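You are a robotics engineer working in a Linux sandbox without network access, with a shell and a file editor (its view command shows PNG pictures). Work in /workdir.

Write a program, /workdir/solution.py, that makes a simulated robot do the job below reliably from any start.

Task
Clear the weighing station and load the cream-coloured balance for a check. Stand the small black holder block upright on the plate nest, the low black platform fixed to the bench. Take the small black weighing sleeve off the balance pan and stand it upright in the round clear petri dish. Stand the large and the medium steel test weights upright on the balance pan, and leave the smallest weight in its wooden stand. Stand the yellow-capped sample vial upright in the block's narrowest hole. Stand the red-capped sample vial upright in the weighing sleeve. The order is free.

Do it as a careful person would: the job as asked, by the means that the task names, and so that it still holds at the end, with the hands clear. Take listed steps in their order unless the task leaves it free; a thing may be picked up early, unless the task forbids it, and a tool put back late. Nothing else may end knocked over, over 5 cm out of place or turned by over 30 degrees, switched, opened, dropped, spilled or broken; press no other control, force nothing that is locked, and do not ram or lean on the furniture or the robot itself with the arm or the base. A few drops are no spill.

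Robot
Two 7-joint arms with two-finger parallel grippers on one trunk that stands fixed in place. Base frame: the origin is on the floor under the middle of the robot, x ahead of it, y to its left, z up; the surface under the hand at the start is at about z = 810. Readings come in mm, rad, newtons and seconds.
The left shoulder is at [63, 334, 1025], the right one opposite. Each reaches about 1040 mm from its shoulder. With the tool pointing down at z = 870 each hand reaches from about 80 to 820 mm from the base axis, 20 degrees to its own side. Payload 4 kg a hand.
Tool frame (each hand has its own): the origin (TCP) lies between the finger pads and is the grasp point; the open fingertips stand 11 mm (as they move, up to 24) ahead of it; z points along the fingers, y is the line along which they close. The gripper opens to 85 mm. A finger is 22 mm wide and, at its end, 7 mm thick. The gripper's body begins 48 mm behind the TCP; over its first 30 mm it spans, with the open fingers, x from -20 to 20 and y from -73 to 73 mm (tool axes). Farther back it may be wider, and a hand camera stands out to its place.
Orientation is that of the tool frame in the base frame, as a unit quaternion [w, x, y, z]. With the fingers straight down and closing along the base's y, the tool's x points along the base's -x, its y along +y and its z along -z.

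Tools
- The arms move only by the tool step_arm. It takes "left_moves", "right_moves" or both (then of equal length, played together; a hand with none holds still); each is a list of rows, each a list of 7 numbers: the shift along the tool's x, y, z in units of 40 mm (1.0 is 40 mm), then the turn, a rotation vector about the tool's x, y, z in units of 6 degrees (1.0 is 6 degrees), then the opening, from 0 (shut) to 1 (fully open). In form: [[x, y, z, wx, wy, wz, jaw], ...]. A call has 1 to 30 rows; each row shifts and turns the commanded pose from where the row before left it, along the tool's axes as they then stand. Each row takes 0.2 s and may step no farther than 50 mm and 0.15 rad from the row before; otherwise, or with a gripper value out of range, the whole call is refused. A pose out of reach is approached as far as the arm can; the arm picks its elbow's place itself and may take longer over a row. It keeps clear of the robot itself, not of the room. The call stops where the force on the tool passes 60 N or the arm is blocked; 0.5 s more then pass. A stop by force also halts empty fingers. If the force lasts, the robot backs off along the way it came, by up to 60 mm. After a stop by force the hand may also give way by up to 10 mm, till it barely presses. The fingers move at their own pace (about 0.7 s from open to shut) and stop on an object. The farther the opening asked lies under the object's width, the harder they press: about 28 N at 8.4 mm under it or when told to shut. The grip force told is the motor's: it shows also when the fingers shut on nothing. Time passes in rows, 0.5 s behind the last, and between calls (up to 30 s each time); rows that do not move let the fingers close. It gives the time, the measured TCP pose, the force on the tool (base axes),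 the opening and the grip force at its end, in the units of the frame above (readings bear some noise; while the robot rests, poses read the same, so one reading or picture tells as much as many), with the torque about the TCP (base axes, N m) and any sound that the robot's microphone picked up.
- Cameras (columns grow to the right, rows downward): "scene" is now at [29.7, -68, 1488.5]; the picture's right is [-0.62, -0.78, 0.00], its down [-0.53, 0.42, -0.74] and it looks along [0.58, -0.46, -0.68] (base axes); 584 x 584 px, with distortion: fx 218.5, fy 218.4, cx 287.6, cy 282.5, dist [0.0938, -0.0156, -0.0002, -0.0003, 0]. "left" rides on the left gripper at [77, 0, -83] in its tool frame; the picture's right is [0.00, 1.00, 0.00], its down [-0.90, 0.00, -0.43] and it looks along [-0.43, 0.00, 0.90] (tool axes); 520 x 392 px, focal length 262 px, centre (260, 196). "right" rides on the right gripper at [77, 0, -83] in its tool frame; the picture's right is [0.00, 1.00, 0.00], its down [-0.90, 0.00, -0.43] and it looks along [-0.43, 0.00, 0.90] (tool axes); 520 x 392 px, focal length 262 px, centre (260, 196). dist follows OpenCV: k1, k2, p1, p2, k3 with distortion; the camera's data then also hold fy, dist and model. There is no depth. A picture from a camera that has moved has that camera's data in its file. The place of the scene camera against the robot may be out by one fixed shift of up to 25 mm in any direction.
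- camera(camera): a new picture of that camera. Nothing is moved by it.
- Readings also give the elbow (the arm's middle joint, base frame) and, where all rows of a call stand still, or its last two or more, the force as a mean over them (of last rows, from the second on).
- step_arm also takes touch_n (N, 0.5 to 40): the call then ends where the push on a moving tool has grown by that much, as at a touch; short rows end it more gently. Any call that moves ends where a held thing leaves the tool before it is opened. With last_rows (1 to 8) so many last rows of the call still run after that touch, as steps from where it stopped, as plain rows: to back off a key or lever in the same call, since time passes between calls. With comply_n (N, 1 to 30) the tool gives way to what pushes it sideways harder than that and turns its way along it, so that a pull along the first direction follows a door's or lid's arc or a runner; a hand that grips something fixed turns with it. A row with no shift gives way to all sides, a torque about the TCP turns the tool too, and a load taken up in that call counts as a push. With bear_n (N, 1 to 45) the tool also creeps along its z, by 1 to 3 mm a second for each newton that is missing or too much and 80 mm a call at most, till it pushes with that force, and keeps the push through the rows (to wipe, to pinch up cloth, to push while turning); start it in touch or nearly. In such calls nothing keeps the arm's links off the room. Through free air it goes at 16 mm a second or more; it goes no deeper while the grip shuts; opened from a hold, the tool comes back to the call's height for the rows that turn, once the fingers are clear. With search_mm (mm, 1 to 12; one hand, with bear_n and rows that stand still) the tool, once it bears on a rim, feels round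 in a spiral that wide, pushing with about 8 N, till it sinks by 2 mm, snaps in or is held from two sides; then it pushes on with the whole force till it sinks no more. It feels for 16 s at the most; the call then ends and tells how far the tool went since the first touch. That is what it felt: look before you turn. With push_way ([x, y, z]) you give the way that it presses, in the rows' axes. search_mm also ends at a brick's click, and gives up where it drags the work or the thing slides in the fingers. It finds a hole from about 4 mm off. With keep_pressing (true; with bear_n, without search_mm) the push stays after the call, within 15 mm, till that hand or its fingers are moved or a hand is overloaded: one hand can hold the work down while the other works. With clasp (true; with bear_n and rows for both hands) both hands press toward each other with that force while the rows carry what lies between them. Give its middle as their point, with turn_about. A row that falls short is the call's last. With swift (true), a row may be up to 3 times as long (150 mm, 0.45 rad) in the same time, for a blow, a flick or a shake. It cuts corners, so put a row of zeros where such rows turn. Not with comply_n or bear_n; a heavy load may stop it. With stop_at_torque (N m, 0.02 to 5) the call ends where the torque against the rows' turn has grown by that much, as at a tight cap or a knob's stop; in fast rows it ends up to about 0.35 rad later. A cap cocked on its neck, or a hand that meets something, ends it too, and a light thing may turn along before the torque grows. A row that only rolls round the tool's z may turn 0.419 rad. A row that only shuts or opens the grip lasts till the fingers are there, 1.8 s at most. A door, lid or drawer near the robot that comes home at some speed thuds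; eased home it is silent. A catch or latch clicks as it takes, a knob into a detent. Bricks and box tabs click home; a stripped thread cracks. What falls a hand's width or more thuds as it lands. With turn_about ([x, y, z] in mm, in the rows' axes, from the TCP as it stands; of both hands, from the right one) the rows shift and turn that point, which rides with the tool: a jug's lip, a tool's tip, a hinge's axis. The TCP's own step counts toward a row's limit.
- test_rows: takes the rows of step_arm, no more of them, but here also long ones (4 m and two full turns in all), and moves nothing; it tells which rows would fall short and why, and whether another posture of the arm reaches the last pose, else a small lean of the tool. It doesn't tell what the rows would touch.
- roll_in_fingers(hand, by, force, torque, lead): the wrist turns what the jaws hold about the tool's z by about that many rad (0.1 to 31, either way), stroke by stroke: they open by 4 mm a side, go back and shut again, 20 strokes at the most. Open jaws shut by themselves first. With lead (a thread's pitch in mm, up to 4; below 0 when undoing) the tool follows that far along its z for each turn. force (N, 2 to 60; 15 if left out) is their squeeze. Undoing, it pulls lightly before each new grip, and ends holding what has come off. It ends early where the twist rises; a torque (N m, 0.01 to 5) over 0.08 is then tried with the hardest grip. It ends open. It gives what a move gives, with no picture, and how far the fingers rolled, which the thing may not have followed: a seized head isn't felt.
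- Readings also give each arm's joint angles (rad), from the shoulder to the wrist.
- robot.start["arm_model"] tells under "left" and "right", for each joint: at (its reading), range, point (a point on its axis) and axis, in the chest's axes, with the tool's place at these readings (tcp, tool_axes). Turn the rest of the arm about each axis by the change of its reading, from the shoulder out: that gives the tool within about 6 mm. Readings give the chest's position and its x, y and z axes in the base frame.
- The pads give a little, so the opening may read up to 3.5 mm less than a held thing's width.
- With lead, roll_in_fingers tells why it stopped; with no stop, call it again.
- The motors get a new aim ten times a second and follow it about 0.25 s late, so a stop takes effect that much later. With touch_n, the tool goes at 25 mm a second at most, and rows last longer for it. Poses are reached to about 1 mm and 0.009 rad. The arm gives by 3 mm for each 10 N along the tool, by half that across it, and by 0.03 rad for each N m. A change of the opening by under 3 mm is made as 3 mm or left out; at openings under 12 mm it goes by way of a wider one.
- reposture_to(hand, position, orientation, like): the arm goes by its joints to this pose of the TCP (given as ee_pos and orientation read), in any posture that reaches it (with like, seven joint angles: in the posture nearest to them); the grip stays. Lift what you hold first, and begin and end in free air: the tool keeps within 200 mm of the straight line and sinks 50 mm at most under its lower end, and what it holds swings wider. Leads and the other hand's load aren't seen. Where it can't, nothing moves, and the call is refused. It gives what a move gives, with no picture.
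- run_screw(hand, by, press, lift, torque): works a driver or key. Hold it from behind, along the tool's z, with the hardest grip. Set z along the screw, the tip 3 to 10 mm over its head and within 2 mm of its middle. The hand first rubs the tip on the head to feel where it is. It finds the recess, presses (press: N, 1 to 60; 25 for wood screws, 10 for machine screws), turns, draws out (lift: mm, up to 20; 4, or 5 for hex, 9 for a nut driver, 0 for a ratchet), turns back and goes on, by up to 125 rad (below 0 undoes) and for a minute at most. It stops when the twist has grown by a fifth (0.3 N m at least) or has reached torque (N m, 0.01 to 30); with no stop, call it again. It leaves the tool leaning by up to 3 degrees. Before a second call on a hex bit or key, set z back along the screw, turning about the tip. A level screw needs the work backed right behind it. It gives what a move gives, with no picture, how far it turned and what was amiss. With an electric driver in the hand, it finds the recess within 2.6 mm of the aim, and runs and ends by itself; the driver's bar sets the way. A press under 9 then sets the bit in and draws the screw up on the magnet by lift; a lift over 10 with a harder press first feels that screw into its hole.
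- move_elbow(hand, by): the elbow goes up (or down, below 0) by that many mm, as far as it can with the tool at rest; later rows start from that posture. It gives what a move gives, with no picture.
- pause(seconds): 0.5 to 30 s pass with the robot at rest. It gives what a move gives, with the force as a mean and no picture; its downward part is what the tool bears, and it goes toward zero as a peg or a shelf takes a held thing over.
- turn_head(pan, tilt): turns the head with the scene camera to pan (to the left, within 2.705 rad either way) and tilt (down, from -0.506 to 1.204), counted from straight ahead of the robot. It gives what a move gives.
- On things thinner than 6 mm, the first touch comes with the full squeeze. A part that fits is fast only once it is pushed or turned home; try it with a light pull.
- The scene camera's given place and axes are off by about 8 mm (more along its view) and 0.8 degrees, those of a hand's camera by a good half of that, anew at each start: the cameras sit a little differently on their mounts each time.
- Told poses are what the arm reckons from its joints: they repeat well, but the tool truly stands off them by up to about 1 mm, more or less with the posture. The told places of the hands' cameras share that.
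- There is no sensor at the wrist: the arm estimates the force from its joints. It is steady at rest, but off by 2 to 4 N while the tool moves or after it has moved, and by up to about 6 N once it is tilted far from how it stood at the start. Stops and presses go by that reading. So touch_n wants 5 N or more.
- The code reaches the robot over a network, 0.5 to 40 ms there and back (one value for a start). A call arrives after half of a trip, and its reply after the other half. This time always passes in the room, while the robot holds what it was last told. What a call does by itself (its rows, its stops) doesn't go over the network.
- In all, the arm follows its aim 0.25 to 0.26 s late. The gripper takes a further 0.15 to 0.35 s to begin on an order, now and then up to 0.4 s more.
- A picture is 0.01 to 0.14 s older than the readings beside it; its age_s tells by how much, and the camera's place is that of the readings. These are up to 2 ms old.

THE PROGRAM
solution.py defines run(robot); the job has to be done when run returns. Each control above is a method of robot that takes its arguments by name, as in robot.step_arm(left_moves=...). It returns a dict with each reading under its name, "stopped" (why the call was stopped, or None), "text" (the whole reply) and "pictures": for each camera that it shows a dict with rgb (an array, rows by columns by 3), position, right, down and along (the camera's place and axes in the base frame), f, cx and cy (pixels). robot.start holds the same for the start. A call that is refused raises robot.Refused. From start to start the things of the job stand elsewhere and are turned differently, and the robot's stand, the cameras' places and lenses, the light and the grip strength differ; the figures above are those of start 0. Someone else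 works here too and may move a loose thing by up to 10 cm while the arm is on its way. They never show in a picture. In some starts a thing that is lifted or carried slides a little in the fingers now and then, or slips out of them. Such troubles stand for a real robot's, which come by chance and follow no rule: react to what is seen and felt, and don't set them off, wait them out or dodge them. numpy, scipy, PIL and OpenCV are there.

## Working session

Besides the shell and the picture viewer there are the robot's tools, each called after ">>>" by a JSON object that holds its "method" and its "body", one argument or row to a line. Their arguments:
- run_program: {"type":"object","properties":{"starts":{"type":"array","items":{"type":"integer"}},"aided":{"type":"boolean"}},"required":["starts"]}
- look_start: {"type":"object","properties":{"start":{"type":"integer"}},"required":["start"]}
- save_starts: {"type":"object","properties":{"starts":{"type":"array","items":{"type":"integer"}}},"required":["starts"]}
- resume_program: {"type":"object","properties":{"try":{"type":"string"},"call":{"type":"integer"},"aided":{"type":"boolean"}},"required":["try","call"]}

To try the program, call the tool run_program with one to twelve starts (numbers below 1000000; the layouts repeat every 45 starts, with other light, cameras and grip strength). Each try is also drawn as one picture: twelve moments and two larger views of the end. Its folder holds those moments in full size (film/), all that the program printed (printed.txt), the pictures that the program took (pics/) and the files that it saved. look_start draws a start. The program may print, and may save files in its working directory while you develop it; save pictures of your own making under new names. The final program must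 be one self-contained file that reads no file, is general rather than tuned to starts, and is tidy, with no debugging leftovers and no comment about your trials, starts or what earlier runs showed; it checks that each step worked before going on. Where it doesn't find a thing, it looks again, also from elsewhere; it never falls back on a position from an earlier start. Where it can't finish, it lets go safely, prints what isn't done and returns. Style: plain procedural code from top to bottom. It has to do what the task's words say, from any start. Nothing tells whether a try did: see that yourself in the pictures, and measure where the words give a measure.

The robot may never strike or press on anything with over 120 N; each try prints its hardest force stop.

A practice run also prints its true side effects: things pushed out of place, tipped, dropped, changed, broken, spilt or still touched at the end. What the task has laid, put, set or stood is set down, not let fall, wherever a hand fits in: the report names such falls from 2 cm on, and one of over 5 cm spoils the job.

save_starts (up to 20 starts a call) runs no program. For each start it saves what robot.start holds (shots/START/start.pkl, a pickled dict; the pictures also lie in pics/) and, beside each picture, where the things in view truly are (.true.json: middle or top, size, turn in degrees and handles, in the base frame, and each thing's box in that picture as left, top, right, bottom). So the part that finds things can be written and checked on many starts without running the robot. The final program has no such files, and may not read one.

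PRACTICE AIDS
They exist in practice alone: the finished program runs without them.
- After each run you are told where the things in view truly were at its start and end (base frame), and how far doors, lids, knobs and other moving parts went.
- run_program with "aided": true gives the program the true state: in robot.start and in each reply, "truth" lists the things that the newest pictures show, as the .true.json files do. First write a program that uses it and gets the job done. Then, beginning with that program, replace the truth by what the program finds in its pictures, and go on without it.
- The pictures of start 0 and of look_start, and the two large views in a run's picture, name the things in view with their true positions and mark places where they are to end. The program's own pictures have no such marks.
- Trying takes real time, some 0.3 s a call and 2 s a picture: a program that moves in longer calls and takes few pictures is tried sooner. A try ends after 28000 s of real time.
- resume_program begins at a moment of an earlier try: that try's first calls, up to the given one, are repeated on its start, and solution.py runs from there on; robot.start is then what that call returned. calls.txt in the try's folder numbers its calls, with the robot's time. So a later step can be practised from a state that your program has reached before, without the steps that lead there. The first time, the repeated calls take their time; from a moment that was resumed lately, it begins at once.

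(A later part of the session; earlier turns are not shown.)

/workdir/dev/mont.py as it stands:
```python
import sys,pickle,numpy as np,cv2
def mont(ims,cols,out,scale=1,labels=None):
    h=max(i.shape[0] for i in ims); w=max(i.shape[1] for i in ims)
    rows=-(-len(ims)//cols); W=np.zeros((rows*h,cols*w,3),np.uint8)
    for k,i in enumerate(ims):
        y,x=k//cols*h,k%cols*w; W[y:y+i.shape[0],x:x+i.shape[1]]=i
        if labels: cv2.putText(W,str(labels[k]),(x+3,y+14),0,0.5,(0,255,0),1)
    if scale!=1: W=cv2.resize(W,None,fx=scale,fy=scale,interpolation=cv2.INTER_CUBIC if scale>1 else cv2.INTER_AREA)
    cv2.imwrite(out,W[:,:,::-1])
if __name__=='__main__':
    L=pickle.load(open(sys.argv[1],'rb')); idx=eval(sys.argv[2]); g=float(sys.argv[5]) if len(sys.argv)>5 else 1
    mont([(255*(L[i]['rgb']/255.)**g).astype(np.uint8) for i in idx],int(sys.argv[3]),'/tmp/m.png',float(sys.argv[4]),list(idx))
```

```bash
cd /workdir; cat src/8*.py src/9*.py
```

```text
# ---------------------------------------------------------------- finding the loose things

# The least score at which an outline counts as seen.
LEAST = {"block": 0.25, "filled block": 0.25, "lying block": 0.17, "flat block": 0.17, "dish": 0.18,
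         "large weight": 0.24, "medium weight": 0.24, "lying large weight": 0.24, "lying medium weight": 0.24,
         "sleeve": 0.34, "filled sleeve": 0.38, "lying sleeve": 0.27,
         "red vial": 0.2, "yellow vial": 0.18, "lying red vial": 0.33, "lying yellow vial": 0.33}
SURE, LIKELY = 1.35, 1.08
RIVAL = {"large weight": "medium weight", "medium weight": "large weight"}

# In the bench frame: the corners of the area searched, points that cover it, and places that are easily hidden.
WORK_AREA = np.array([[-166, -300], [480, 588]])
SURVEY = [(-70, 500), (-40, 330), (-70, 150), (-40, -60), (130, -130), (300, -80), (340, 110), (150, 100),
          (140, 290), (330, 290), (280, 470), (110, 540)]
NOOKS = [(40, 565), (170, 500), (45, 435), (-80, 500), (30, 150), (-50, 120), (140, 380), (300, 560), (420, 330), (420, 60)]


def middle_of(name, thing):
    return corners_of(name, thing).mean(0)


def outline_of(name, thing):
    if thing["lying"]:
        return "flat block" if thing["lying"] == BROAD else "lying " + name
    for vial, (holder, _, depth) in HOLDERS.items():
        inside = state["things"].get(vial)
        if holder == name and depth and inside and not inside["lying"] and apart(inside["at"], thing["at"]) < SHAPES[name]["radius"] - 7:
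            return "filled " + name
    return name


def measure(name, thing, views, reach=7, masked=True):
    """How surely the views show the thing near this place (1 is just enough), and where exactly."""
    outline = outline_of(name, thing)
    place, score = best_near(views, outline, np.r_[thing["at"], thing["turn"]], reach, masked)
    return score / LEAST[outline], dict(thing, at=place[:3], turn=place[3])


def forget(name):
    if name in state["things"]:
        state["lost"][name] = state["things"].pop(name)["at"]


def swap_weights():
    """Give each weight the name of the other, for which it has been taken."""
    for known in (state["things"], state["lost"]):
        known.update({RIVAL[name]: known.pop(name) for name in RIVAL if name in known})


def resting_spots(name, centre, radius, step):
    """A grid of points around the centre on which the thing could rest."""
    offsets = np.arange(-radius, radius + 0.1, step)
    spots = np.column_stack([a.ravel() for a in np.meshgrid(offsets, offsets)])
    spots = spots[apart(spots, [0, 0]) <= radius] + centre[:2]
    spots = surface_under(spots[((to_bench(spots) > WORK_AREA[0]) & (to_bench(spots) < WORK_AREA[1])).all(1)])
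    for other, thing in state["things"].items():
        if "dish" not in (name, other) and other != name:
            spots = spots[apart(spots, thing["at"]) > 0.7 * (SHAPES[name]["radius"] + SHAPES[other]["radius"])]
    spots = spots[np.isfinite(spots[:, 2])]
    return spots[distance_to(FIXED_SOLIDS[:len(FIXTURES)], spots + [0, 0, 14]) > 5] if len(spots) else spots


def guesses(name, views, centre, radius, lying):
    """The few places around the centre where the thing's outline fits best."""
    outline = "lying " + name if lying else name
    step, turns = (2.0 if name == "dish" else 3.0, np.zeros(1)) if outline in ROUND else (4.0, np.arange(0, 360, 15.0))
    spots = resting_spots(name, centre, radius, step)
    if outline not in OUTLINES or not len(spots):
        return []
    scores = np.array([match(views, outline, np.insert(spots, 3, turn, 1), 0.8 * step) for turn in turns])
    found = []
    for _ in range(5):
        row, column = np.unravel_index(scores.argmax(), scores.shape)
        found.append(dict(at=spots[column], turn=turns[row], lying=lying))
        scores[np.ix_(abs(wrap(turns - turns[row])) < 40, apart(spots, spots[column]) < 15)] = -1
    return found


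def judge(name, thing, views, reach):
    """As measure, but the thing may turn out to rest otherwise, and a weight is less sure where it looks more like something else."""
    sureness, thing = measure(name, thing, views, reach)
    others = []
    if name in RIVAL and not thing["lying"] and sureness < 2:
        others = guesses(name, views, thing["at"], 16, True)[:3]
    if name == "block" and thing["lying"] and sureness > 0.8:
        others = [dict(thing, lying=side, turn=thing["turn"] + turn) for side, turn in ((NARROW, 0), (NARROW, 90), (BROAD, 0))]
    options = [(sureness, thing)] + [measure(name, other, views, 3) for other in others]
    sureness, thing = max(options, key=lambda option: option[0] + 0.5 * (option[1]["lying"] and option[0] > 1.15))
    if name in RIVAL and sureness > 0.85:
        alike = ["red vial", "yellow vial"] + [RIVAL[name]] * (RIVAL[name] not in state["things"])
        sureness -= 2 * max(max(measure(other, thing, views, 5)[0] for other in alike) - sureness, 0)
    return sureness, thing


def track(name, views, test=measure):
    """Update a standing thing's place from the views, or count it as lost if they don't show it standing there."""
    sureness, thing = test(name, state["things"][name], views, 7)
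    if sureness < 1 or thing["lying"]:
        forget(name)
        return False
    state["things"][name] = thing
    return True


def still_there(name, views):
    """Whether a thing is where it was, as far as the newest view can show; a standing one's place is updated."""
    thing = state["things"][name]
    if hidden(camera_of(views[-1])[0], middle_of(name, thing)):
        return True
    if thing["lying"]:
        return measure(name, thing, views[-1:], 3)[0] > 0.5
    return track(name, views[-1:]) and track(name, views)


def top_of_lying_block(thing):
    """The block with its turn toward the side that shows its holes, or else toward one that can't be seen."""
    options = []
    for turn in thing["turn"] + np.arange(0, 360, 90):
        views = look_at(middle_of("block", thing), 190, side=turn)
        views = [view for view in views if unit(camera_of(view)[0] - thing["at"]) @ turned([1, 0, 0], turn) > 0.3]
        scores = [best_near(views, f"block end {quarters}", np.r_[thing["at"], turn], 2)[1] - 0.25 for quarters in range(4) if views]
        options.append((max(scores, default=0), turn))
    return dict(thing, turn=max(options)[1])


def accept(name, thing):
    state["things"][name] = top_of_lying_block(thing) if name == "block" and thing["lying"] else thing
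    del state["lost"][name]


def identify(name, views, centre, radius, postures=(False, True)):
    """Seek a thing around the centre in the views, and take a closer look at what seems to be it."""
    things = state["things"]
    options = [thing for lying in postures for thing in guesses(name, views, centre, radius, lying)]
    if "vial" in name and HOLDERS[name][0] in things:
        options.append(dict(at=seat(name), turn=0.0, lying=False))
    if name == "sleeve" and "red vial" in things:
        options.append(dict(things["red vial"], at=surface_under(things["red vial"]["at"][None])[0]))
    options = sorted((judge(name, thing, views, 3) for thing in options), key=lambda option: -option[0])
    doubts = state["doubts"].setdefault(name, [])
    fresh = [(first, thing) for first, thing in options if first > 1.5 or all(apart(thing["at"], old["at"]) > 10 for _, old in doubts)]
    for first, thing in [option for option in fresh if option[0] > 0.85][:2]:
        sureness, closer = first, []
        for _ in range(2):
            if (1 < sureness < 1.6) if closer else (sureness < 2 or thing["lying"] or name in RIVAL):
                closer += look_at(middle_of(name, thing), 170, 2, closer)
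                sureness, thing = judge(name, thing, closer or views, 7)
        if sureness > SURE:
            return accept(name, thing)
        if first > 1.5:  # it may have been moved just now
            state["lost"][name] = thing["at"]
        doubts.append((sureness, thing))


def missing():
    return [name for name in SHAPES if name in state["lost"]]


def search_around(point, names):
    views = look_at(point, 260, 2)
    for name in names:
        identify(name, views, point, 150)
    return views


def survey():
    return [view for x, y in SURVEY for view in look_at(from_bench([x, y, BENCH_Z + 20]), 300)]


def identify_all(views, postures):
    for name in missing():
        identify(name, views, from_bench(WORK_AREA.mean(0)), 560, postures)


def find_lost():
    """Look for lost things where they were last, then all over the bench and into every nook; in the end take the likeliest."""
    sought, lost = [], state["lost"]
    while any(name not in sought and lost[name] is not None for name in missing()):
        name = next(name for name in missing() if name not in sought and lost[name] is not None)
        point = lost[name] + [0, 0, 15]
        neighbours = [other for other, thing in state["things"].items() if apart(thing["at"], point) < 140 and other not in sought]
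        views = search_around(point, [name])
        for other in neighbours if views else []:
            track(other, views)
        sought.append(name)
    if missing():
        identify_all(survey(), (False, True))
    for x, y in NOOKS + SURVEY:
        if missing():
            search_around(from_bench([x, y, BENCH_Z + 20]), missing())
    for name in missing():
        sureness, thing = max(state["doubts"].get(name, []), key=lambda doubt: doubt[0], default=(0, None))
        if sureness > LIKELY:
            accept(name, thing)
    lost.clear()
    state["doubts"].clear()


def find_bench():
    """Find the station from above with one hand's camera, and with the other's if that fails."""
    views = []
    for hand in ("right", "left") if state["robot"].start["head pan, tilt"][0] < 0.3 else ("left", "right"):
        state["parked"][hand] = False
        for direction in (45, 5, -35):
            swing(hand, high_pose(hand, direction * SIDE[hand], 620, 40))
            views.append(look(hand))
        calibrate(hand)
        state["bench"], score = fit_bench(views)
        if score > 0.24:
            return True
        park(hand)
    return False


def find_everything():
    views = survey()
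    for hand in SIDE:
        calibrate(hand)
    place, _ = climb(views, "bench", np.insert(state["bench"], 2, 0), [1.6, 1.6, 0, 0.2])
    state["bench"] = place[[0, 1, 3]]
    identify_all(views, (False,))
    find_lost()


# ---------------------------------------------------------------- picking up and setting down

def first_free(hand, pose, offsets, gap):
    """The pose shifted by the first of the offsets (up, back) that leaves the arm some ease and room."""
    options = np.array([shifted(pose, up, back) for up, back in offsets])
    good = (strain(hand, options) < 0.97) & (clearance(hand, options, gap, load=load_of(hand)) > 7)
    return options[good.argmax() if good.any() else -1]


def headroom(name, thing, pose):
    """How far the hand must rise from the pose for its fingers to be well over the thing."""
    tilt = np.radians(pose[4])
    tips = pose[2] - FINGER_LENGTH * np.cos(tilt) - FINGER_HALF * abs(np.sin(tilt))
    return corners_of(name, thing)[:, 2].max() + 10 - tips


def let_go(hand, gap, up, back=0.0):
    set_fingers(hand, gap)
    state["held"] = None
    move(hand, shifted(pose_now(hand), up, back), step=10)


def pick_up(name, plan):
    """Close in on the thing, looking again on the way, and grip it; True if it is in the hand."""
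    hand, pick, planned, back = plan["hand"], plan["pick"], state["things"][name], plan["slant"]
    up, views = SLANT_RISE if back else headroom(name, planned, pick), []
    offsets = [(up + 45, 45), (up + 45, 0), (up + 25, 30), (up + 15, 0), (up, 0)]
    if back:
        offsets = [(up + 45, back), (2.2 * up, 2.2 * back), (up + 25, back), (1.5 * up, 1.5 * back), (up, back)]
    set_fingers(hand, plan["gap"])
    if not travel(hand, first_free(hand, pick, offsets, plan["gap"])):
        return False
    for _ in range(2):
        views.append(look(hand))
        if not still_there(name, views):
            return False
        thing = state["things"][name]
        heading = plan["pick"][3] + thing["turn"] - planned["turn"]
        pick = poses_holding(hand, thing["at"], [heading], pick[4], plan["hold"])[0]
        if not move(hand, shifted(pick, up, back), step=5, rest=1, touch_n=12):
            move(hand, shifted(pose_now(hand), 30, back), step=10)
            return False
    if not move(hand, pick, step=4, rest=1, touch_n=12):
        move(hand, shifted(pose_now(hand), up, back), step=10)
        return False
    set_fingers(hand, 0.0)
    mistaken = name in RIVAL and not plan["lying"] and abs(finger_gap(hand) - SHAPES[RIVAL[name]]["width"]) < 1.2
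    if mistaken:
        swap_weights()
    if mistaken or not -3 < finger_gap(hand) - plan["width"] < 6:
        let_go(hand, plan["gap"], up, back)
        return False
    at, axes = tool_frame(hand)
    plan["place_hold"] = (plan["place_hold"] + (thing["at"] - at) @ axes - plan["hold"]) * [1, 0, 1]
    state["held"] = dict(name=name, hand=hand, load=(corners_of(name, thing) - at) @ axes, turn=thing["turn"] - heading)
    del state["things"][name]
    move(hand, shifted(pose_now(hand), SLANT_RISE, back), step=5)
    return True


def touch_down(hand, level, force=6):
    """Go down toward the level until the load twice meets something at one height."""
    goal, last = shifted(pose_now(hand), level - pose_now(hand)[2]), np.inf
    for _ in range(5):
        move(hand, goal, step=1.5, touch_n=force)
        height = pose_now(hand)[2]
        if not state["reading"]["stopped"] or last - height < 1.2 or not still_held(hand):
            return
        last = height
        move(hand, shifted(pose_now(hand), 2.5))


def leaning(rim, hold, side, start, end, count):
    """Poses that take a vial from one (lean, aside, up) to another, counted from the pose that stands it on the rim."""
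    lean, aside, up = np.linspace(start, end, count + 1)[1:].T
    across, low_edge = side * axes_at(rim)[:, 1], hold + [0, 7.5 * side, 0]
    at = rim[:3] + (axes_at(rim) - axes_of(*rim[3:], side * lean)) @ low_edge + np.outer(aside, across) + np.outer(up, [0, 0, 1])
    return np.column_stack([at, np.tile(rim[3:], (count, 1)), side * lean])


def hook_in(name, plan, rim):
    """Dip the low edge of a leaning vial into its hole, bring it to the far wall and right it there; True if it went in."""
    hand, hold, short, beyond = plan["hand"], plan["place_hold"], -2.2, 1.2
    options = np.vstack([leaning(rim, hold, side, [-1, short, 0], [17, short, 0], 4) for side in (1, -1)])
    hard = np.maximum(strain(hand, options), strain(hand, shifted(options, up=28)))
    room = clearance(hand, options, finger_gap(hand), HOLDERS[name][0])
    lean = options[np.argmin(hard - np.minimum(room, 30) / 30 - abs(options[:, 5]) / 3 + 10 * (hard > 0.95) + 10 * (room < 4)), 5]
    side, lean, high = np.sign(lean), abs(lean), pose_now(hand)[2] - rim[2]
    steer(hand, leaning(rim, hold, side, [0, 0, high], [lean, short, high], 4))
    level = pose_now(hand)[2] - high
    steer(hand, leaning(rim, hold, side, [lean, short, high], [lean, short, -5], 25), touch_n=6)
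    up = pose_now(hand)[2] - level
    if up > 1 and state["reading"]["stopped"]:  # the vial has slid down in the fingers
        plan["place_hold"] = hold - np.array([0, 0, up]) @ axes_at(rim)
    elif up <= 1 and still_held(hand):
        steer(hand, leaning(rim, hold, side, [lean, short, up], [lean, beyond, up - 1], 8))
        if steer(hand, leaning(rim, hold, side, [lean, beyond, up - 1], [0, beyond / 2, -6], 12), touch_n=8) and pose_now(hand)[2] < rim[2] - 3:
            return True
    steer(hand, leaning(rim, hold, side, [lean, 0, up + 3], [0, 0, up + 15], 4))
    return False


def aim_at_holder(name, plan):
    """Look at the holder and at a vial in the fingers, and correct the plan; False if the holder is gone."""
    view = look(plan["hand"])
    if not (still_held(plan["hand"]) and track(HOLDERS[name][0], [view])):
        return False
    if "vial" in name:
        vial = dict(at=view["at"] + view["axes"] @ plan["place_hold"], turn=0.0, lying=False)
        sureness, vial = measure(name, vial, [view], masked=False)
        if sureness > 1:
            plan["place_hold"] = (vial["at"] - view["at"]) @ view["axes"]
    plan["target"] = seat(name)
    return True


def bring_over(name, plan, depth):
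    """Bring the load over its target; the pose at which it should rest there, or None."""
    hand, place = plan["hand"], plan["place"]
    if plan["final"] and name in HOLDERS:
        offsets = [(depth + up, share * (15 + 1.3 * place[4])) for share in (1, 0.7, 0.4) for up in (28, 50, 75)]
        if not (travel(hand, first_free(hand, place, offsets, finger_gap(hand))) and aim_at_holder(name, plan)):
            return None
    place = poses_holding(hand, plan["target"], [place[3]], plan["place_tilt"], plan["place_hold"])[0]
    over = first_free(hand, place, [(depth + 28, 0), (depth + 16, 0)], finger_gap(hand))
    return place if travel(hand, over) and move_exactly(hand, over) and still_held(hand) else None


def lower_load(name, plan):
    """Lower the load onto its target, a vial into its hole; True once it rests there."""
    hand, depth = plan["hand"], HOLDERS[name][2] if plan["final"] and name in HOLDERS else 0
    for back in (0, 0, 0, 2, -2):
        place = bring_over(name, plan, depth)
        if place is None:
            return False
        if not depth or hook_in(name, plan, shifted(place, depth, back)):
            touch_down(hand, place[2] - 10)
            if depth and pose_now(hand)[2] > place[2] + 5:
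                touch_down(hand, place[2] - 10, 10)
            if not depth or pose_now(hand)[2] < place[2] + 11:
                return still_held(hand)
        if not (still_held(hand) and move(hand, shifted(pose_now(hand), 20), step=4)):
            return False
    return False


def set_down(name, plan):
    """Carry the load to the plan's target, let go once it rests there, and see that it stands."""
    hand = plan["hand"]
    if lower_load(name, plan):
        thing = dict(at=plan["target"], turn=state["held"]["turn"] + plan["place"][3], lying=plan["lying"])
        let_go(hand, plan["gap"], max(headroom(name, thing, pose_now(hand)), 10))
        state["things"][name] = thing
        views = [look(hand)]
        if plan["lying"] or name == "block" and plan["tilt"] != plan["place_tilt"]:
            forget(name)
        else:
            track(name, views)
        if plan["final"] and name in ("sleeve", "yellow vial"):
            track(HOLDERS[name][0], views)


def carry(name, plan):
    """Move one thing as planned; if it can't be set down there, stand it on a free spot of the bench."""
    hand, origin = plan["hand"], state["things"][name]["at"]
    state["tries"][name] += 1
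    if not pick_up(name, plan):
        state["failed"].append(dict(hand=hand, pose=plan["pick"]))
        forget(name)
        return
    if still_held(hand):
        set_down(name, plan)
    if state["held"] and still_held(hand):
        state["failed"].append(dict(hand=hand, pose=plan["place"]))
        spots = [spot for spot in free_spots(name, pose_now(hand)) if all(apart(spot, at) > 160 for at in state["lost"].values())]
        for spot in spots[:12] + [origin]:
            aside = best_place(name, [dict(plan, final=False)], [spot])
            if np.isfinite(aside["cost"]) and state["held"] and still_held(hand):
                set_down(name, aside)
    if state["held"]:
        if still_held(hand):
            touch_down(hand, BENCH_Z)
            let_go(hand, plan["gap"], 50)
        else:
            let_go(hand, 0.0, 40)
        state["lost"][name] = np.r_[pose_now(hand)[:2], BENCH_Z]


# ---------------------------------------------------------------- the job

def begin(robot):
    """Raise and park both arms, and learn from their first pictures how the hand cameras sit."""
    state.clear()
    state.update({"robot": robot, "reading": robot.start, "bench": None, "things": {}, "lost": dict.fromkeys(SHAPES),
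                  "doubts": {}, "held": None, "failed": [], "tries": dict.fromkeys(SHAPES, 0), "heading": {}, "gap": dict.fromkeys(SIDE, OPEN),
                  "parked": dict.fromkeys(SIDE, False), "mount": {}, "finger views": {"left": [], "right": []}})
    for hand in SIDE:
        view_of(hand, robot.start["pictures"][hand])
        spin = np.degrees(robot.start[hand + "_joint angles"][6])
        state["heading"][hand] = bearing(hand, tool_frame(hand)[0]) - SIDE[hand] * spin
    for hand in SIDE:
        move(hand, high_pose(hand, bearing(hand, pose_now(hand))))
        look(hand)
        park(hand)
        look(hand)
        calibrate(hand)


def check_work():
    """Look at every thing again from two sides; what isn't where it should be, or was never found, counts as lost."""
    things = state["things"]
    state["lost"].update({name: None for name in SHAPES if name not in things})
    for names in (("dish", "red vial", "sleeve"), ("block", "yellow vial"), ("large weight", "medium weight")):
        placed = [name for name in names if in_place(name)]
        views = look_at(np.mean([middle_of(name, things[name]) for name in placed], 0), 190, 2) if placed else []
        for name in placed if views else []:
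            track(name, views, judge)


def run(robot):
    begin(robot)
    if not find_bench():
        print("Nothing is done: the weighing station was not found.")
        return
    find_everything()
    checked = False
    for _ in range(60):
        name, plan = next_carry()
        if name:
            carry(name, plan)
        elif checked:
            break
        else:
            check_work()
        checked = not name
        find_lost()
    for hand in SIDE:
        park(hand)
    undone = [name + (" is not in its place" if name in state["things"] else " was not found") for name in SHAPES if not in_place(name)]
    print("Not done: " + "; ".join(undone) + "." if undone else "Everything is in its place.")
```

```bash
cd /workdir; grep -n "large weight" runs/038_start4329/log.txt | sed -n '81,200p' | awk '{ if ($0 ~ /err\[-?[0-9]\.[0-9],-?[0-9]\.[0-9]\]/ || $0 !~ /measure/) print }' | cut -c1-170
```

```text
284:## t600 p82   measure large weight views 2 r 7 sure 1.73 bench [-173.4,115.5,810.0] shift [-6.9,1.8] err[0.1,0.2] 
285:## t600 p82 < identify large weight True
389:## t744 p93 > carry large weight right pick [501.3,-355.0,844.3,47.4,30.0] place [756.2,-265.7,902.3,55.7,30.0] cost 0.59 final True gap 36.00
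408:## t769 p95 > forget large weight
409:## t769 p95 > search_around [-173.4,115.5,825.0] ['large weight']
418:## t793 p99 < identify large weight False
446:## t856 p111   measure large weight views 12 r 3 sure 0.97 bench [-165.7,113.3,810.0] shift [-2.6,0.9] err[7.8,-2.1] 
466:## t922 p115 < identify large weight False
467:## t922 p115 > search_around [40.0,565.0,830.0] ['large weight']
475:## t944 p119 < identify large weight False
476:## t944 p119 > search_around [170.0,500.0,830.0] ['large weight']
498:## t987 p125 < identify large weight False
499:## t987 p125 > search_around [45.0,435.0,830.0] ['large weight']
518:## t1020 p131 < identify large weight False
519:## t1020 p131 > search_around [-80.0,500.0,830.0] ['large weight']
535:## t1061 p135 < identify large weight False
536:## t1061 p135 > search_around [30.0,150.0,830.0] ['large weight']
565:## t1120 p141 < identify large weight False
566:## t1120 p141 > search_around [-50.0,120.0,830.0] ['large weight']
571:## t1131 p143   measure large weight views 2 r 3 sure 1.25 bench [-166.6,114.0,810.0] shift [-2.6,-0.1] err[6.9,-1.3] 
582:## t1146 p145   measure large weight views 2 r 7 sure 1.70 bench [-173.3,115.4,810.0] shift [-6.6,1.4] err[0.3,0.0] 
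583:## t1146 p145 < identify large weight True
653:## t1249 p152 > carry large weight right pick [270.0,-600.4,844.4,18.5,22.0] place [719.1,-261.3,902.4,6.0,22.0] cost 0.52 final True gap 36.00
658:## t1257 p153   measure large weight views 1 r 7 sure 2.20 bench [-174.1,115.7,810.0] shift [-0.9,0.2] err[-0.6,0.3] 
659:## t1257 p153   measure large weight views 1 r 7 sure 2.20 bench [-174.1,115.7,810.0] shift [0.0,0.0] err[-0.6,0.3] 
661:## t1261 p154   measure large weight views 1 r 7 sure 1.54 bench [-173.1,116.2,810.0] shift [1.0,0.5] err[0.4,0.8] 
662:## t1261 p154   measure large weight views 2 r 7 sure 2.06 bench [-173.6,116.3,810.0] shift [-0.5,0.1] err[-0.1,0.9] 
672:## t1272 p154 < set_down large weight held True 0.00
674:## t1273 p154 > search_around [-149.1,145.7,825.0] ['large weight']
710:## t1355 p162 < identify large weight False
733:## t1420 p174   measure large weight views 12 r 3 sure 1.58 bench [-167.8,117.9,810.0] shift [-4.8,-0.5] err[4.7,5.5] 
737:## t1420 p174   measure large weight views 12 r 3 sure 1.02 bench [-164.6,105.7,810.0] shift [-1.5,2.2] err[8.0,-6.7] 
746:## t1461 p176   measure large weight views 2 r 7 sure 1.69 bench [-171.7,112.9,810.0] shift [-3.9,-5.0] err[0.8,0.5] 
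747:## t1461 p176 < identify large weight True
748:## t1461 p176 > carry large weight right pick [271.6,-602.9,844.4,18.5,22.0] place [719.1,-261.3,902.4,6.0,22.0] cost 0.50 final True gap 36.00
751:## t1471 p177   measure large weight views 1 r 7 sure 2.11 bench [-172.3,112.9,810.0] shift [-0.6,0.0] err[0.2,0.5] 
752:## t1471 p177   measure large weight views 1 r 7 sure 2.11 bench [-172.3,112.9,810.0] shift [0.0,0.0] err[0.2,0.5] 
754:## t1475 p178   measure large weight views 1 r 7 sure 1.56 bench [-172.0,113.4,810.0] shift [0.2,0.5] err[0.5,1.0] 
755:## t1475 p178   measure large weight views 2 r 7 sure 2.04 bench [-172.0,113.4,810.0] shift [0.0,0.0] err[0.5,1.0] 
775:## t1506 p179   measure large weight views 1 r 7 sure 1.87 bench [277.6,453.1,868.0] shift [1.1,0.1] err[-0.3,0.3] 
776:## t1506 p179 < set_down large weight held False 35.50
795:## t1538 p185   measure large weight views 2 r 7 sure 1.83 bench [277.5,453.2,868.0] shift [-0.1,0.1] err[-0.4,0.5] 
```

```bash
cd /workdir; ls runs/038_start4329 | head; ls runs/038_start4329/film; ls runs/038_start4329/pics | wc -l; grep -n "pic\|p80\|p79" runs/038_start4329/log.txt | head -20; cat dev/show.py
```

```text
calls.txt
film
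film.png
log.txt
pics
printed.txt
shots.pkl
solution.py
00_0s.png
01_42s.png
02_91s.png
03_173s.png
04_250s.png
05_372s.png
06_525s.png
07_719s.png
08_992s.png
09_1162s.png
10_1359s.png
11_1547s.png
378
270:## t584 p80   measure large weight views 2 r 3 sure 0.99 bench [-20.1,155.5,810.0] shift [-0.1,-3.5] err[153.4,40.3] 
271:## t584 p80   measure lying large weight views 2 r 3 sure 1.09 bench [-16.8,161.2,810.0] shift [-0.8,1.8] err[156.6,46.0] 
272:## t584 p80   measure lying large weight views 2 r 3 sure 0.91 bench [-24.7,162.3,810.0] shift [-0.6,-1.1] err[148.8,47.2] 
273:## t584 p80   measure large weight views 2 r 3 sure 1.27 bench [-166.5,113.8,810.0] shift [-2.5,-0.4] err[7.0,-1.6] 
274:## t584 p80   measure large weight views 2 r 3 sure 0.96 bench [-108.9,255.0,810.0] shift [-2.1,2.9] err[64.4,139.7] 
275:## t584 p80   measure large weight views 2 r 3 sure 0.88 bench [13.4,75.3,810.0] shift [0.5,0.4] err[187.0,-39.8] 
276:## t584 p80   measure lying large weight views 2 r 3 sure 0.86 bench [27.5,18.3,839.0] shift [-0.4,4.4] err[201.1,-96.8] 
277:## t584 p80   measure lying large weight views 2 r 3 sure 1.09 bench [-16.8,161.2,810.0] shift [-0.9,-0.8] err[156.6,46.0] 
278:## t584 p80   measure lying large weight views 2 r 3 sure 0.89 bench [-6.3,182.3,810.0] shift [1.6,0.4] err[167.1,67.2] 
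287:## t600 p82 > carry sleeve right pick [707.8,-253.1,901.4,6.8,22.0] place [501.9,-805.9,847.4,-47.1,22.0] cost 0.04 final True gap 33.50
300:## t622 p84 < pick_up True 19.20
322:## t650 p86 > carry block right pick [632.0,-360.7,861.4,-67.9,22.0] place [444.5,-711.0,890.4,-44.7,22.0] cost 0.13 final True gap 60.00
335:## t670 p88 < pick_up True 46.10
351:## t692 p89 > carry yellow vial right pick [704.0,-640.2,867.3,-35.8,30.0] place [461.0,-713.7,921.3,-13.4,30.0] cost 0.54 final True gap 29.00
365:## t711 p91 < pick_up True 13.60
389:## t744 p93 > carry large weight right pick [501.3,-355.0,844.3,47.4,30.0] place [756.2,-265.7,902.3,55.7,30.0] cost 0.59 final True gap 36.00
407:## t769 p95 < pick_up False 35.50
584:## t1146 p145 > carry medium weight right pick [502.0,-359.2,842.3,66.9,30.0] place [756.2,-265.7,900.3,55.7,30.0] cost 0.86 final True gap 32.00
597:## t1170 p147 < pick_up True 18.00
612:## t1192 p148 > carry red vial right pick [332.9,-443.6,862.4,-103.5,22.0] place [501.7,-805.9,869.4,-47.1,22.0] cost 0.94 final True gap 29.00
import sys; sys.path.insert(0,'/workdir/dev')
from data import *; from mont import mont
d=sys.argv[1]; idx=eval(sys.argv[2]); cols=int(sys.argv[3]); sc=float(sys.argv[4]) if len(sys.argv)>4 else 1
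files=sorted((f for f in glob.glob(d+'/pics/*.png') if not os.path.basename(f).startswith('000_')),key=lambda f:int(os.path.basename(f).split('_')[0]))
mont([(255*(cv2.imread(files[i])[:,:,::-1]/255.)**.8).astype(np.uint8) for i in idx],cols,'/tmp/m.png',sc,list(idx))
```

```bash
cd /workdir; python3 dev/show.py runs/038_start4329 "[78,79,80,81,151,152]" 3 1; sed -n '389,420p' runs/038_start4329/log.txt | cut -c1-190
```

```text
## t744 p93 > carry large weight right pick [501.3,-355.0,844.3,47.4,30.0] place [756.2,-265.7,902.3,55.7,30.0] cost 0.59 final True gap 36.00
423 step r 4 t746.9 [462.5,-714.5,945.3] F [-3.1,0.9,-0.4] gap 36.0 0.1 q [-1.4,0.5,-0.6,1.8,-0.0,0.5,0.7]  
424 step r 1 t747.8 [448.9,-711.9,963.1] F [-2.9,0.4,1.4] gap 36.0 0.0 q [-1.4,0.5,-0.6,1.8,-0.1,0.6,0.7]  
425 step r 4 t749.2 [486.2,-617.0,1012.1] F [-2.6,1.3,1.4] gap 36.0 0.1 q [-1.7,0.5,-1.0,1.9,-0.2,0.5,1.0]  
426 step r 9 t751.6 [461.7,-395.6,930.8] F [-2.2,0.6,1.2] gap 36.0 0.1 q [-1.3,0.6,-1.1,2.0,-0.0,0.6,1.2]  
427 move r 0 t753.7 [461.9,-395.7,931.1] F [-2.2,-0.2,1.6] gap 36.0 0.1 q [-0.9,0.4,-0.5,2.0,-0.5,0.7,1.7]  
428 step r 1 t754.5 [470.8,-388.6,930.3] F [-2.5,0.8,0.7] gap 36.0 0.1 q [-0.9,0.4,-0.5,2.0,-0.5,0.7,1.7]  
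## t756 p94   measure large weight views 1 r 7 sure 1.18 bench [57.3,360.4,810.0] shift [-0.9,-3.1] err[230.5,245.3] 
## t756 p94   measure large weight views 1 r 7 sure 1.18 bench [57.3,360.4,810.0] shift [0.0,0.0] err[230.5,245.3] 
431 step r 14 t758.9 [500.7,-357.6,884.3] F [-1.4,-1.1,0.8] gap 36.0 0.0 q [-0.8,0.5,-0.5,2.1,-0.6,0.5,1.6]  
## t760 p95   measure large weight views 1 r 7 sure 1.12 bench [58.2,361.9,810.0] shift [0.9,1.5] err[231.3,246.8] 
## t760 p95   measure large weight views 2 r 7 sure 1.19 bench [57.2,360.4,810.0] shift [-1.0,-1.5] err[230.3,245.3] 
434 step r 2 t761.0 [500.9,-357.9,885.6] F [-2.8,-0.4,1.2] gap 36.0 0.0 q [-0.8,0.5,-0.5,2.1,-0.6,0.5,1.6]  
435 step r 12 t763.9 [499.8,-357.8,844.6] F [-2.8,1.1,1.8] gap 36.0 0.0 q [-0.8,0.6,-0.5,2.1,-0.6,0.4,1.7]  
436 step r 4 t765.9 [500.3,-358.3,845.1] F [-1.0,-0.5,2.7] gap 18.0 34.7 q [-0.8,0.6,-0.5,2.1,-0.6,0.4,1.7]  
## t766 p95 > swap_weights
437 step r 4 t767.6 [500.3,-358.3,845.1] F [-1.2,-0.5,2.8] gap 35.5 0.1 q [-0.8,0.6,-0.5,2.1,-0.6,0.4,1.7]  
438 step r 5 t769.1 [500.0,-358.5,885.1] F [-0.6,0.1,-0.3] gap 35.5 0.0 q [-0.8,0.5,-0.5,2.1,-0.5,0.5,1.6]  
## t769 p95 < pick_up False 35.50
## t769 p95 > forget large weight
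## t769 p95 > search_around [-173.4,115.5,825.0] ['large weight']
439 step r 1 t770.0 [500.3,-358.5,901.8] F [-2.1,1.2,0.5] gap 35.5 0.0 q [-0.8,0.5,-0.5,2.0,-0.5,0.6,1.6]  
440 step r 20 t774.5 [292.8,-623.2,983.7] F [-0.6,1.7,0.5] gap 35.5 0.0 q [-0.7,0.3,0.3,1.7,-0.1,1.3,0.1]  
441 step r 4 t776.5 [293.3,-623.0,983.8] F [-0.5,0.6,-0.5] gap 85.2 0.0 q [-0.7,0.3,0.3,1.7,-0.1,1.3,0.1]  
444 step r 7 t779.6 [270.7,-630.9,983.1] F [-1.2,0.4,-1.9] gap 85.2 0.1 q [-0.7,0.3,0.4,1.8,-0.2,1.2,-0.5]  
## t781 p97   measure large weight views 2 r 3 sure 1.26 bench [-115.5,249.8,810.0] shift [0.8,-0.6] err[57.9,134.5] 
447 step r 10 t788.5 [325.0,-460.1,907.0] F [-0.7,-1.1,0.5] gap 85.2 0.1 q [-0.4,0.3,0.1,2.1,-0.0,0.9,0.0]  
450 step r 7 t791.7 [328.9,-455.4,907.7] F [-2.1,-0.4,1.1] gap 85.2 0.1 q [-0.3,0.2,0.2,2.1,-0.2,0.9,-0.6]  
## t793 p99   measure large weight views 2 r 7 sure 0.69 bench [-108.5,253.1,810.0] shift [7.0,3.2] err[64.9,137.8] 
## t793 p99 < identify large weight False
453 step r 10 t796.1 [512.8,-541.0,1199.6] F [-3.5,1.2,-0.8] gap 85.2 0.1 q [-0.4,0.3,0.1,0.9,-0.1,1.7,0.0]  
454 step r 5 t797.7 [381.7,-713.7,1201.1] F [-1.6,0.4,0.2] gap 85.2 0.1 q [-0.7,0.3,0.3,1.0,-0.1,1.7,0.1]  
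```

View /tmp/m.png

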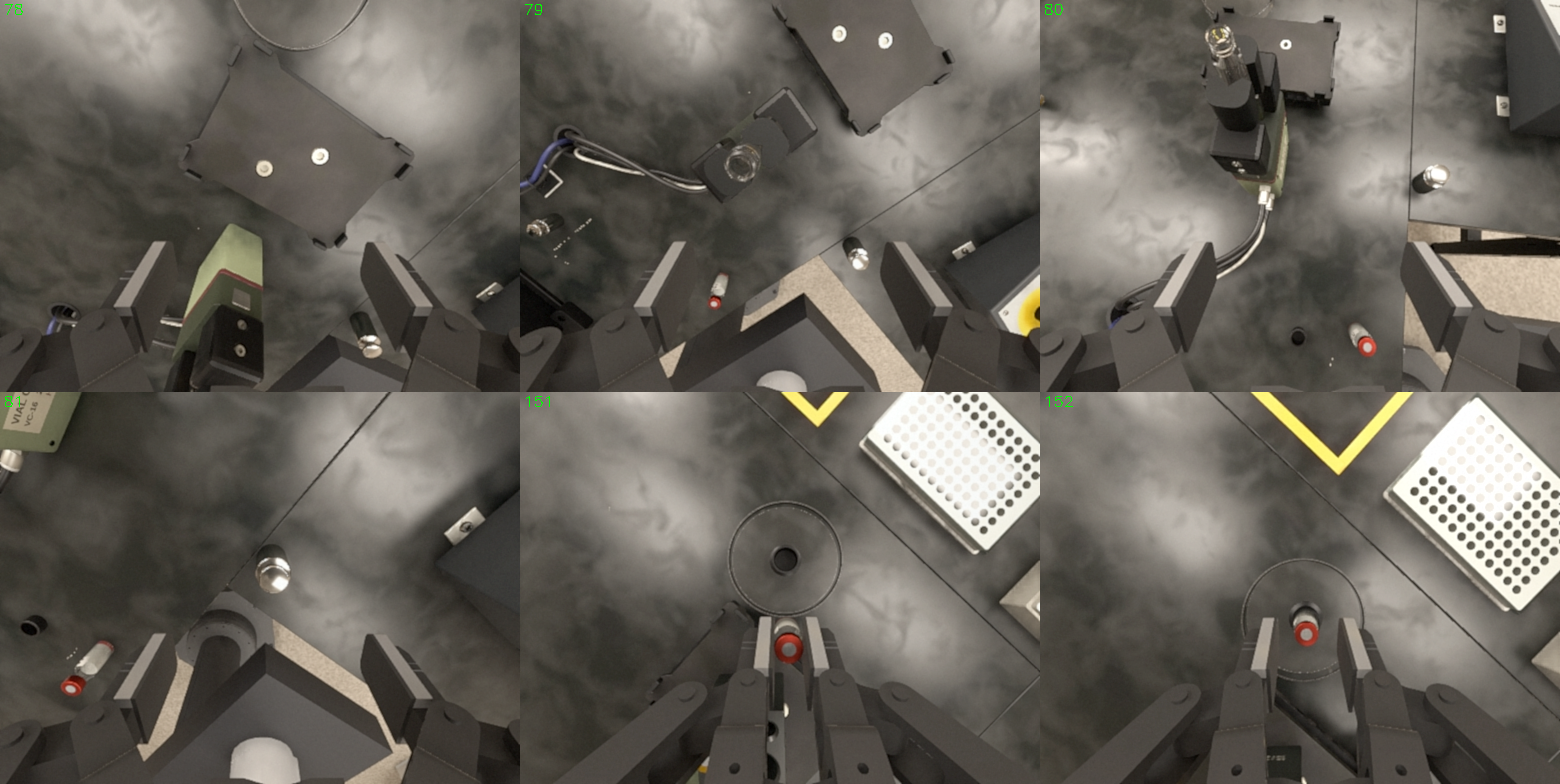

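```bash
cd /workdir; cat dev/off.py; cat dev/sub.py; cat dev/build.sh; grep -n "WORK_AREA\|surface_under\|FIXTURES" src/*.py
```

```text
import sys,time; sys.path.insert(0,'/workdir/dev')
from data import *
from mont import mont
exec(''.join(open(f).read() for f in sorted(glob.glob('/workdir/src/[1-8]*.py'))))
np.set_printoptions(suppress=True,precision=2,linewidth=200)
NAMES = {"vial holder block": "block", "weighing sleeve": "sleeve", "petri dish": "dish", "hundred gram test weight": "large weight", "fifty gram test weight": "medium weight"}
def truth_of(v):
    if 'T' in v: return v['T']
    out={}
    for t in v['truth'] or []:
        n=NAMES.get(t['name']); p=np.array(t.get('centre',t.get('top',[0,0,0])),float)
        if t['name']=='sample vial':
            b=to_bench(p)
            if b[1]<-185 and b[0]<-80: continue
            uv=pixels(v,*camera_of(v),p+[0,0,20*(t.get('tilt',0)<45)])
            if not(12<uv[0]<508 and 12<uv[1]<380): continue
            w=12 if t.get('tilt',0)>45 else 7
            pa=layers_of(v)[max(int(uv[1])-w,0):int(uv[1])+w+1,max(int(uv[0])-w,0):int(uv[0])+w+1]; pa=pa-np.median(layers_of(v)[::9,::9],(0,1))
            r,y=np.percentile(pa[...,1],85),np.percentile(pa[...,2],85)
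            if max(r,y)<.12: continue
            n='red vial' if r>y else 'yellow vial'
        if n:
            z=t['foot_top_z'][0] if 'foot_top_z' in t else p[2]-(3 if n=='sleeve' else 4)
            out[n]=np.r_[p[:2],z,t['yaw'],t.get('tilt',0)]
    v['T']=out
    return out
def setup(d):
    D=load(d); state.clear(); V=D['shots']
    state.update({'bench':D['bench'],'mount':{},'things':{},'held':None,'failed':[],'parked':{'left':False,'right':False},'finger views':{},'D':D})
    for h in SIDE:
        rgb=np.ascontiguousarray(cv2.imread(f'{d}/pics/000_{h}.png')[:,:,::-1])
        state['finger views'][h]=[dict(hand=h,rgb=rgb,gap=85.2,f=V[0]['f'],centre=V[0]['centre'])]+[v for v in V[:18] if v['hand']==h and v['gap']>84.6]; calibrate(h)
    for v in V:
        if 'load' not in v:
            v['load']=None
            c=[t for t in v['truth'] if v['held'] and t['name']==KEY[v['held']]]
            if c:
                t=min(c,key=lambda t:np.linalg.norm(np.array(t.get('centre',t.get('top')))-v['at'])); p=t.get('centre',t.get('top'))
                v['load']=(corners_of(v['held'],dict(at=np.r_[p[:2],t.get('foot_top_z',[p[2]-3])[0]],turn=t['yaw'],lying=False))-v['at'])@v['axes']
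    return V
def overlay(v,name,place,half=40,size=256,g=.7,dots=True):
    eye,axes=camera_of(v); o=OUTLINES[name]; p=np.array(place[:3]); p=p+[0,0,AXIS_HEIGHT.get(name,0)]
    P=o[:,:3]@outline_axes(name,np.array([place[3]]),(eye-p)[None])[0].T+p; uv=pixels(v,eye,axes,P); c=uv.mean(0); k=size/2/(half*v['f']/((P.mean(0)-eye)@axes[:,2]))
    im=cv2.warpAffine(v['rgb'],np.array([[k,0,size/2-k*c[0]],[0,k,size/2-k*c[1]]]),(size,size),flags=cv2.INTER_CUBIC); im=(255*(im/255.)**g).astype(np.uint8)
    for q,r in zip((uv-c)*k+size/2,o) if dots else []: cv2.circle(im,tuple(int(round(a*4)) for a in q),4,{-1:(0,160,255),0:(0,255,0),1:(255,60,255),2:(255,255,0),3:(255,0,0),4:(255,255,255)}[int(r[7])],-1,cv2.LINE_AA,2)
    return im
def sub(f,a,b,n=1):
    f='/workdir/'+f; s=open(f).read(); assert s.count(a)>=1,(f,a); assert n==0 or s.count(a)==n,(f,a,s.count(a)); open(f,'w').write(s.replace(a,b))
def span(f,a,b,new):
    f='/workdir/'+f; s=open(f).read(); i=s.index(a); j=s.index(b,i) if b else len(s); open(f,'w').write(s[:i]+new+s[j:])
H,R,P,M,L,S,F,Q,J=['src/'+n+'.py' for n in '10_head 20_room 30_plan 40_move 50_look 60_see 70_find 80_search 90_job'.split()]
#!/bin/bash
cd /workdir
if [ "$1" = final ]; then cat src/[1-9]*.py > solution.py
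else cat src/[1-9]*.py dev/wrap.py $1 > solution.py; fi
python3 -c "import ast;ast.parse(open('/workdir/solution.py').read())"
src/10_head.py:29:FIXTURES = np.array([
src/20_room.py:115:            for x0, x1, y0, y1, bottom, top in FIXTURES]
src/20_room.py:168:def surface_under(points):
src/20_room.py:172:    for x0, x1, y0, y1, bottom, top in FIXTURES:
src/30_plan.py:173:    spots = surface_under(from_bench(np.column_stack([x.ravel(), y.ravel()])))
src/50_look.py:29:    for x0, x1, y0, y1, bottom, top in FIXTURES[(FIXTURES[:, 5] > 855) & (FIXTURES[:, 2] < 600)]:
src/80_search.py:12:WORK_AREA = np.array([[-166, -300], [480, 588]])
src/80_search.py:55:    spots = surface_under(spots[((to_bench(spots) > WORK_AREA[0]) & (to_bench(spots) < WORK_AREA[1])).all(1)])
src/80_search.py:60:    return spots[distance_to(FIXED_SOLIDS[:len(FIXTURES)], spots + [0, 0, 14]) > 5] if len(spots) else spots
src/80_search.py:138:        options.append(dict(things["red vial"], at=surface_under(things["red vial"]["at"][None])[0]))
src/80_search.py:172:        identify(name, views, from_bench(WORK_AREA.mean(0)), 560, postures)
```

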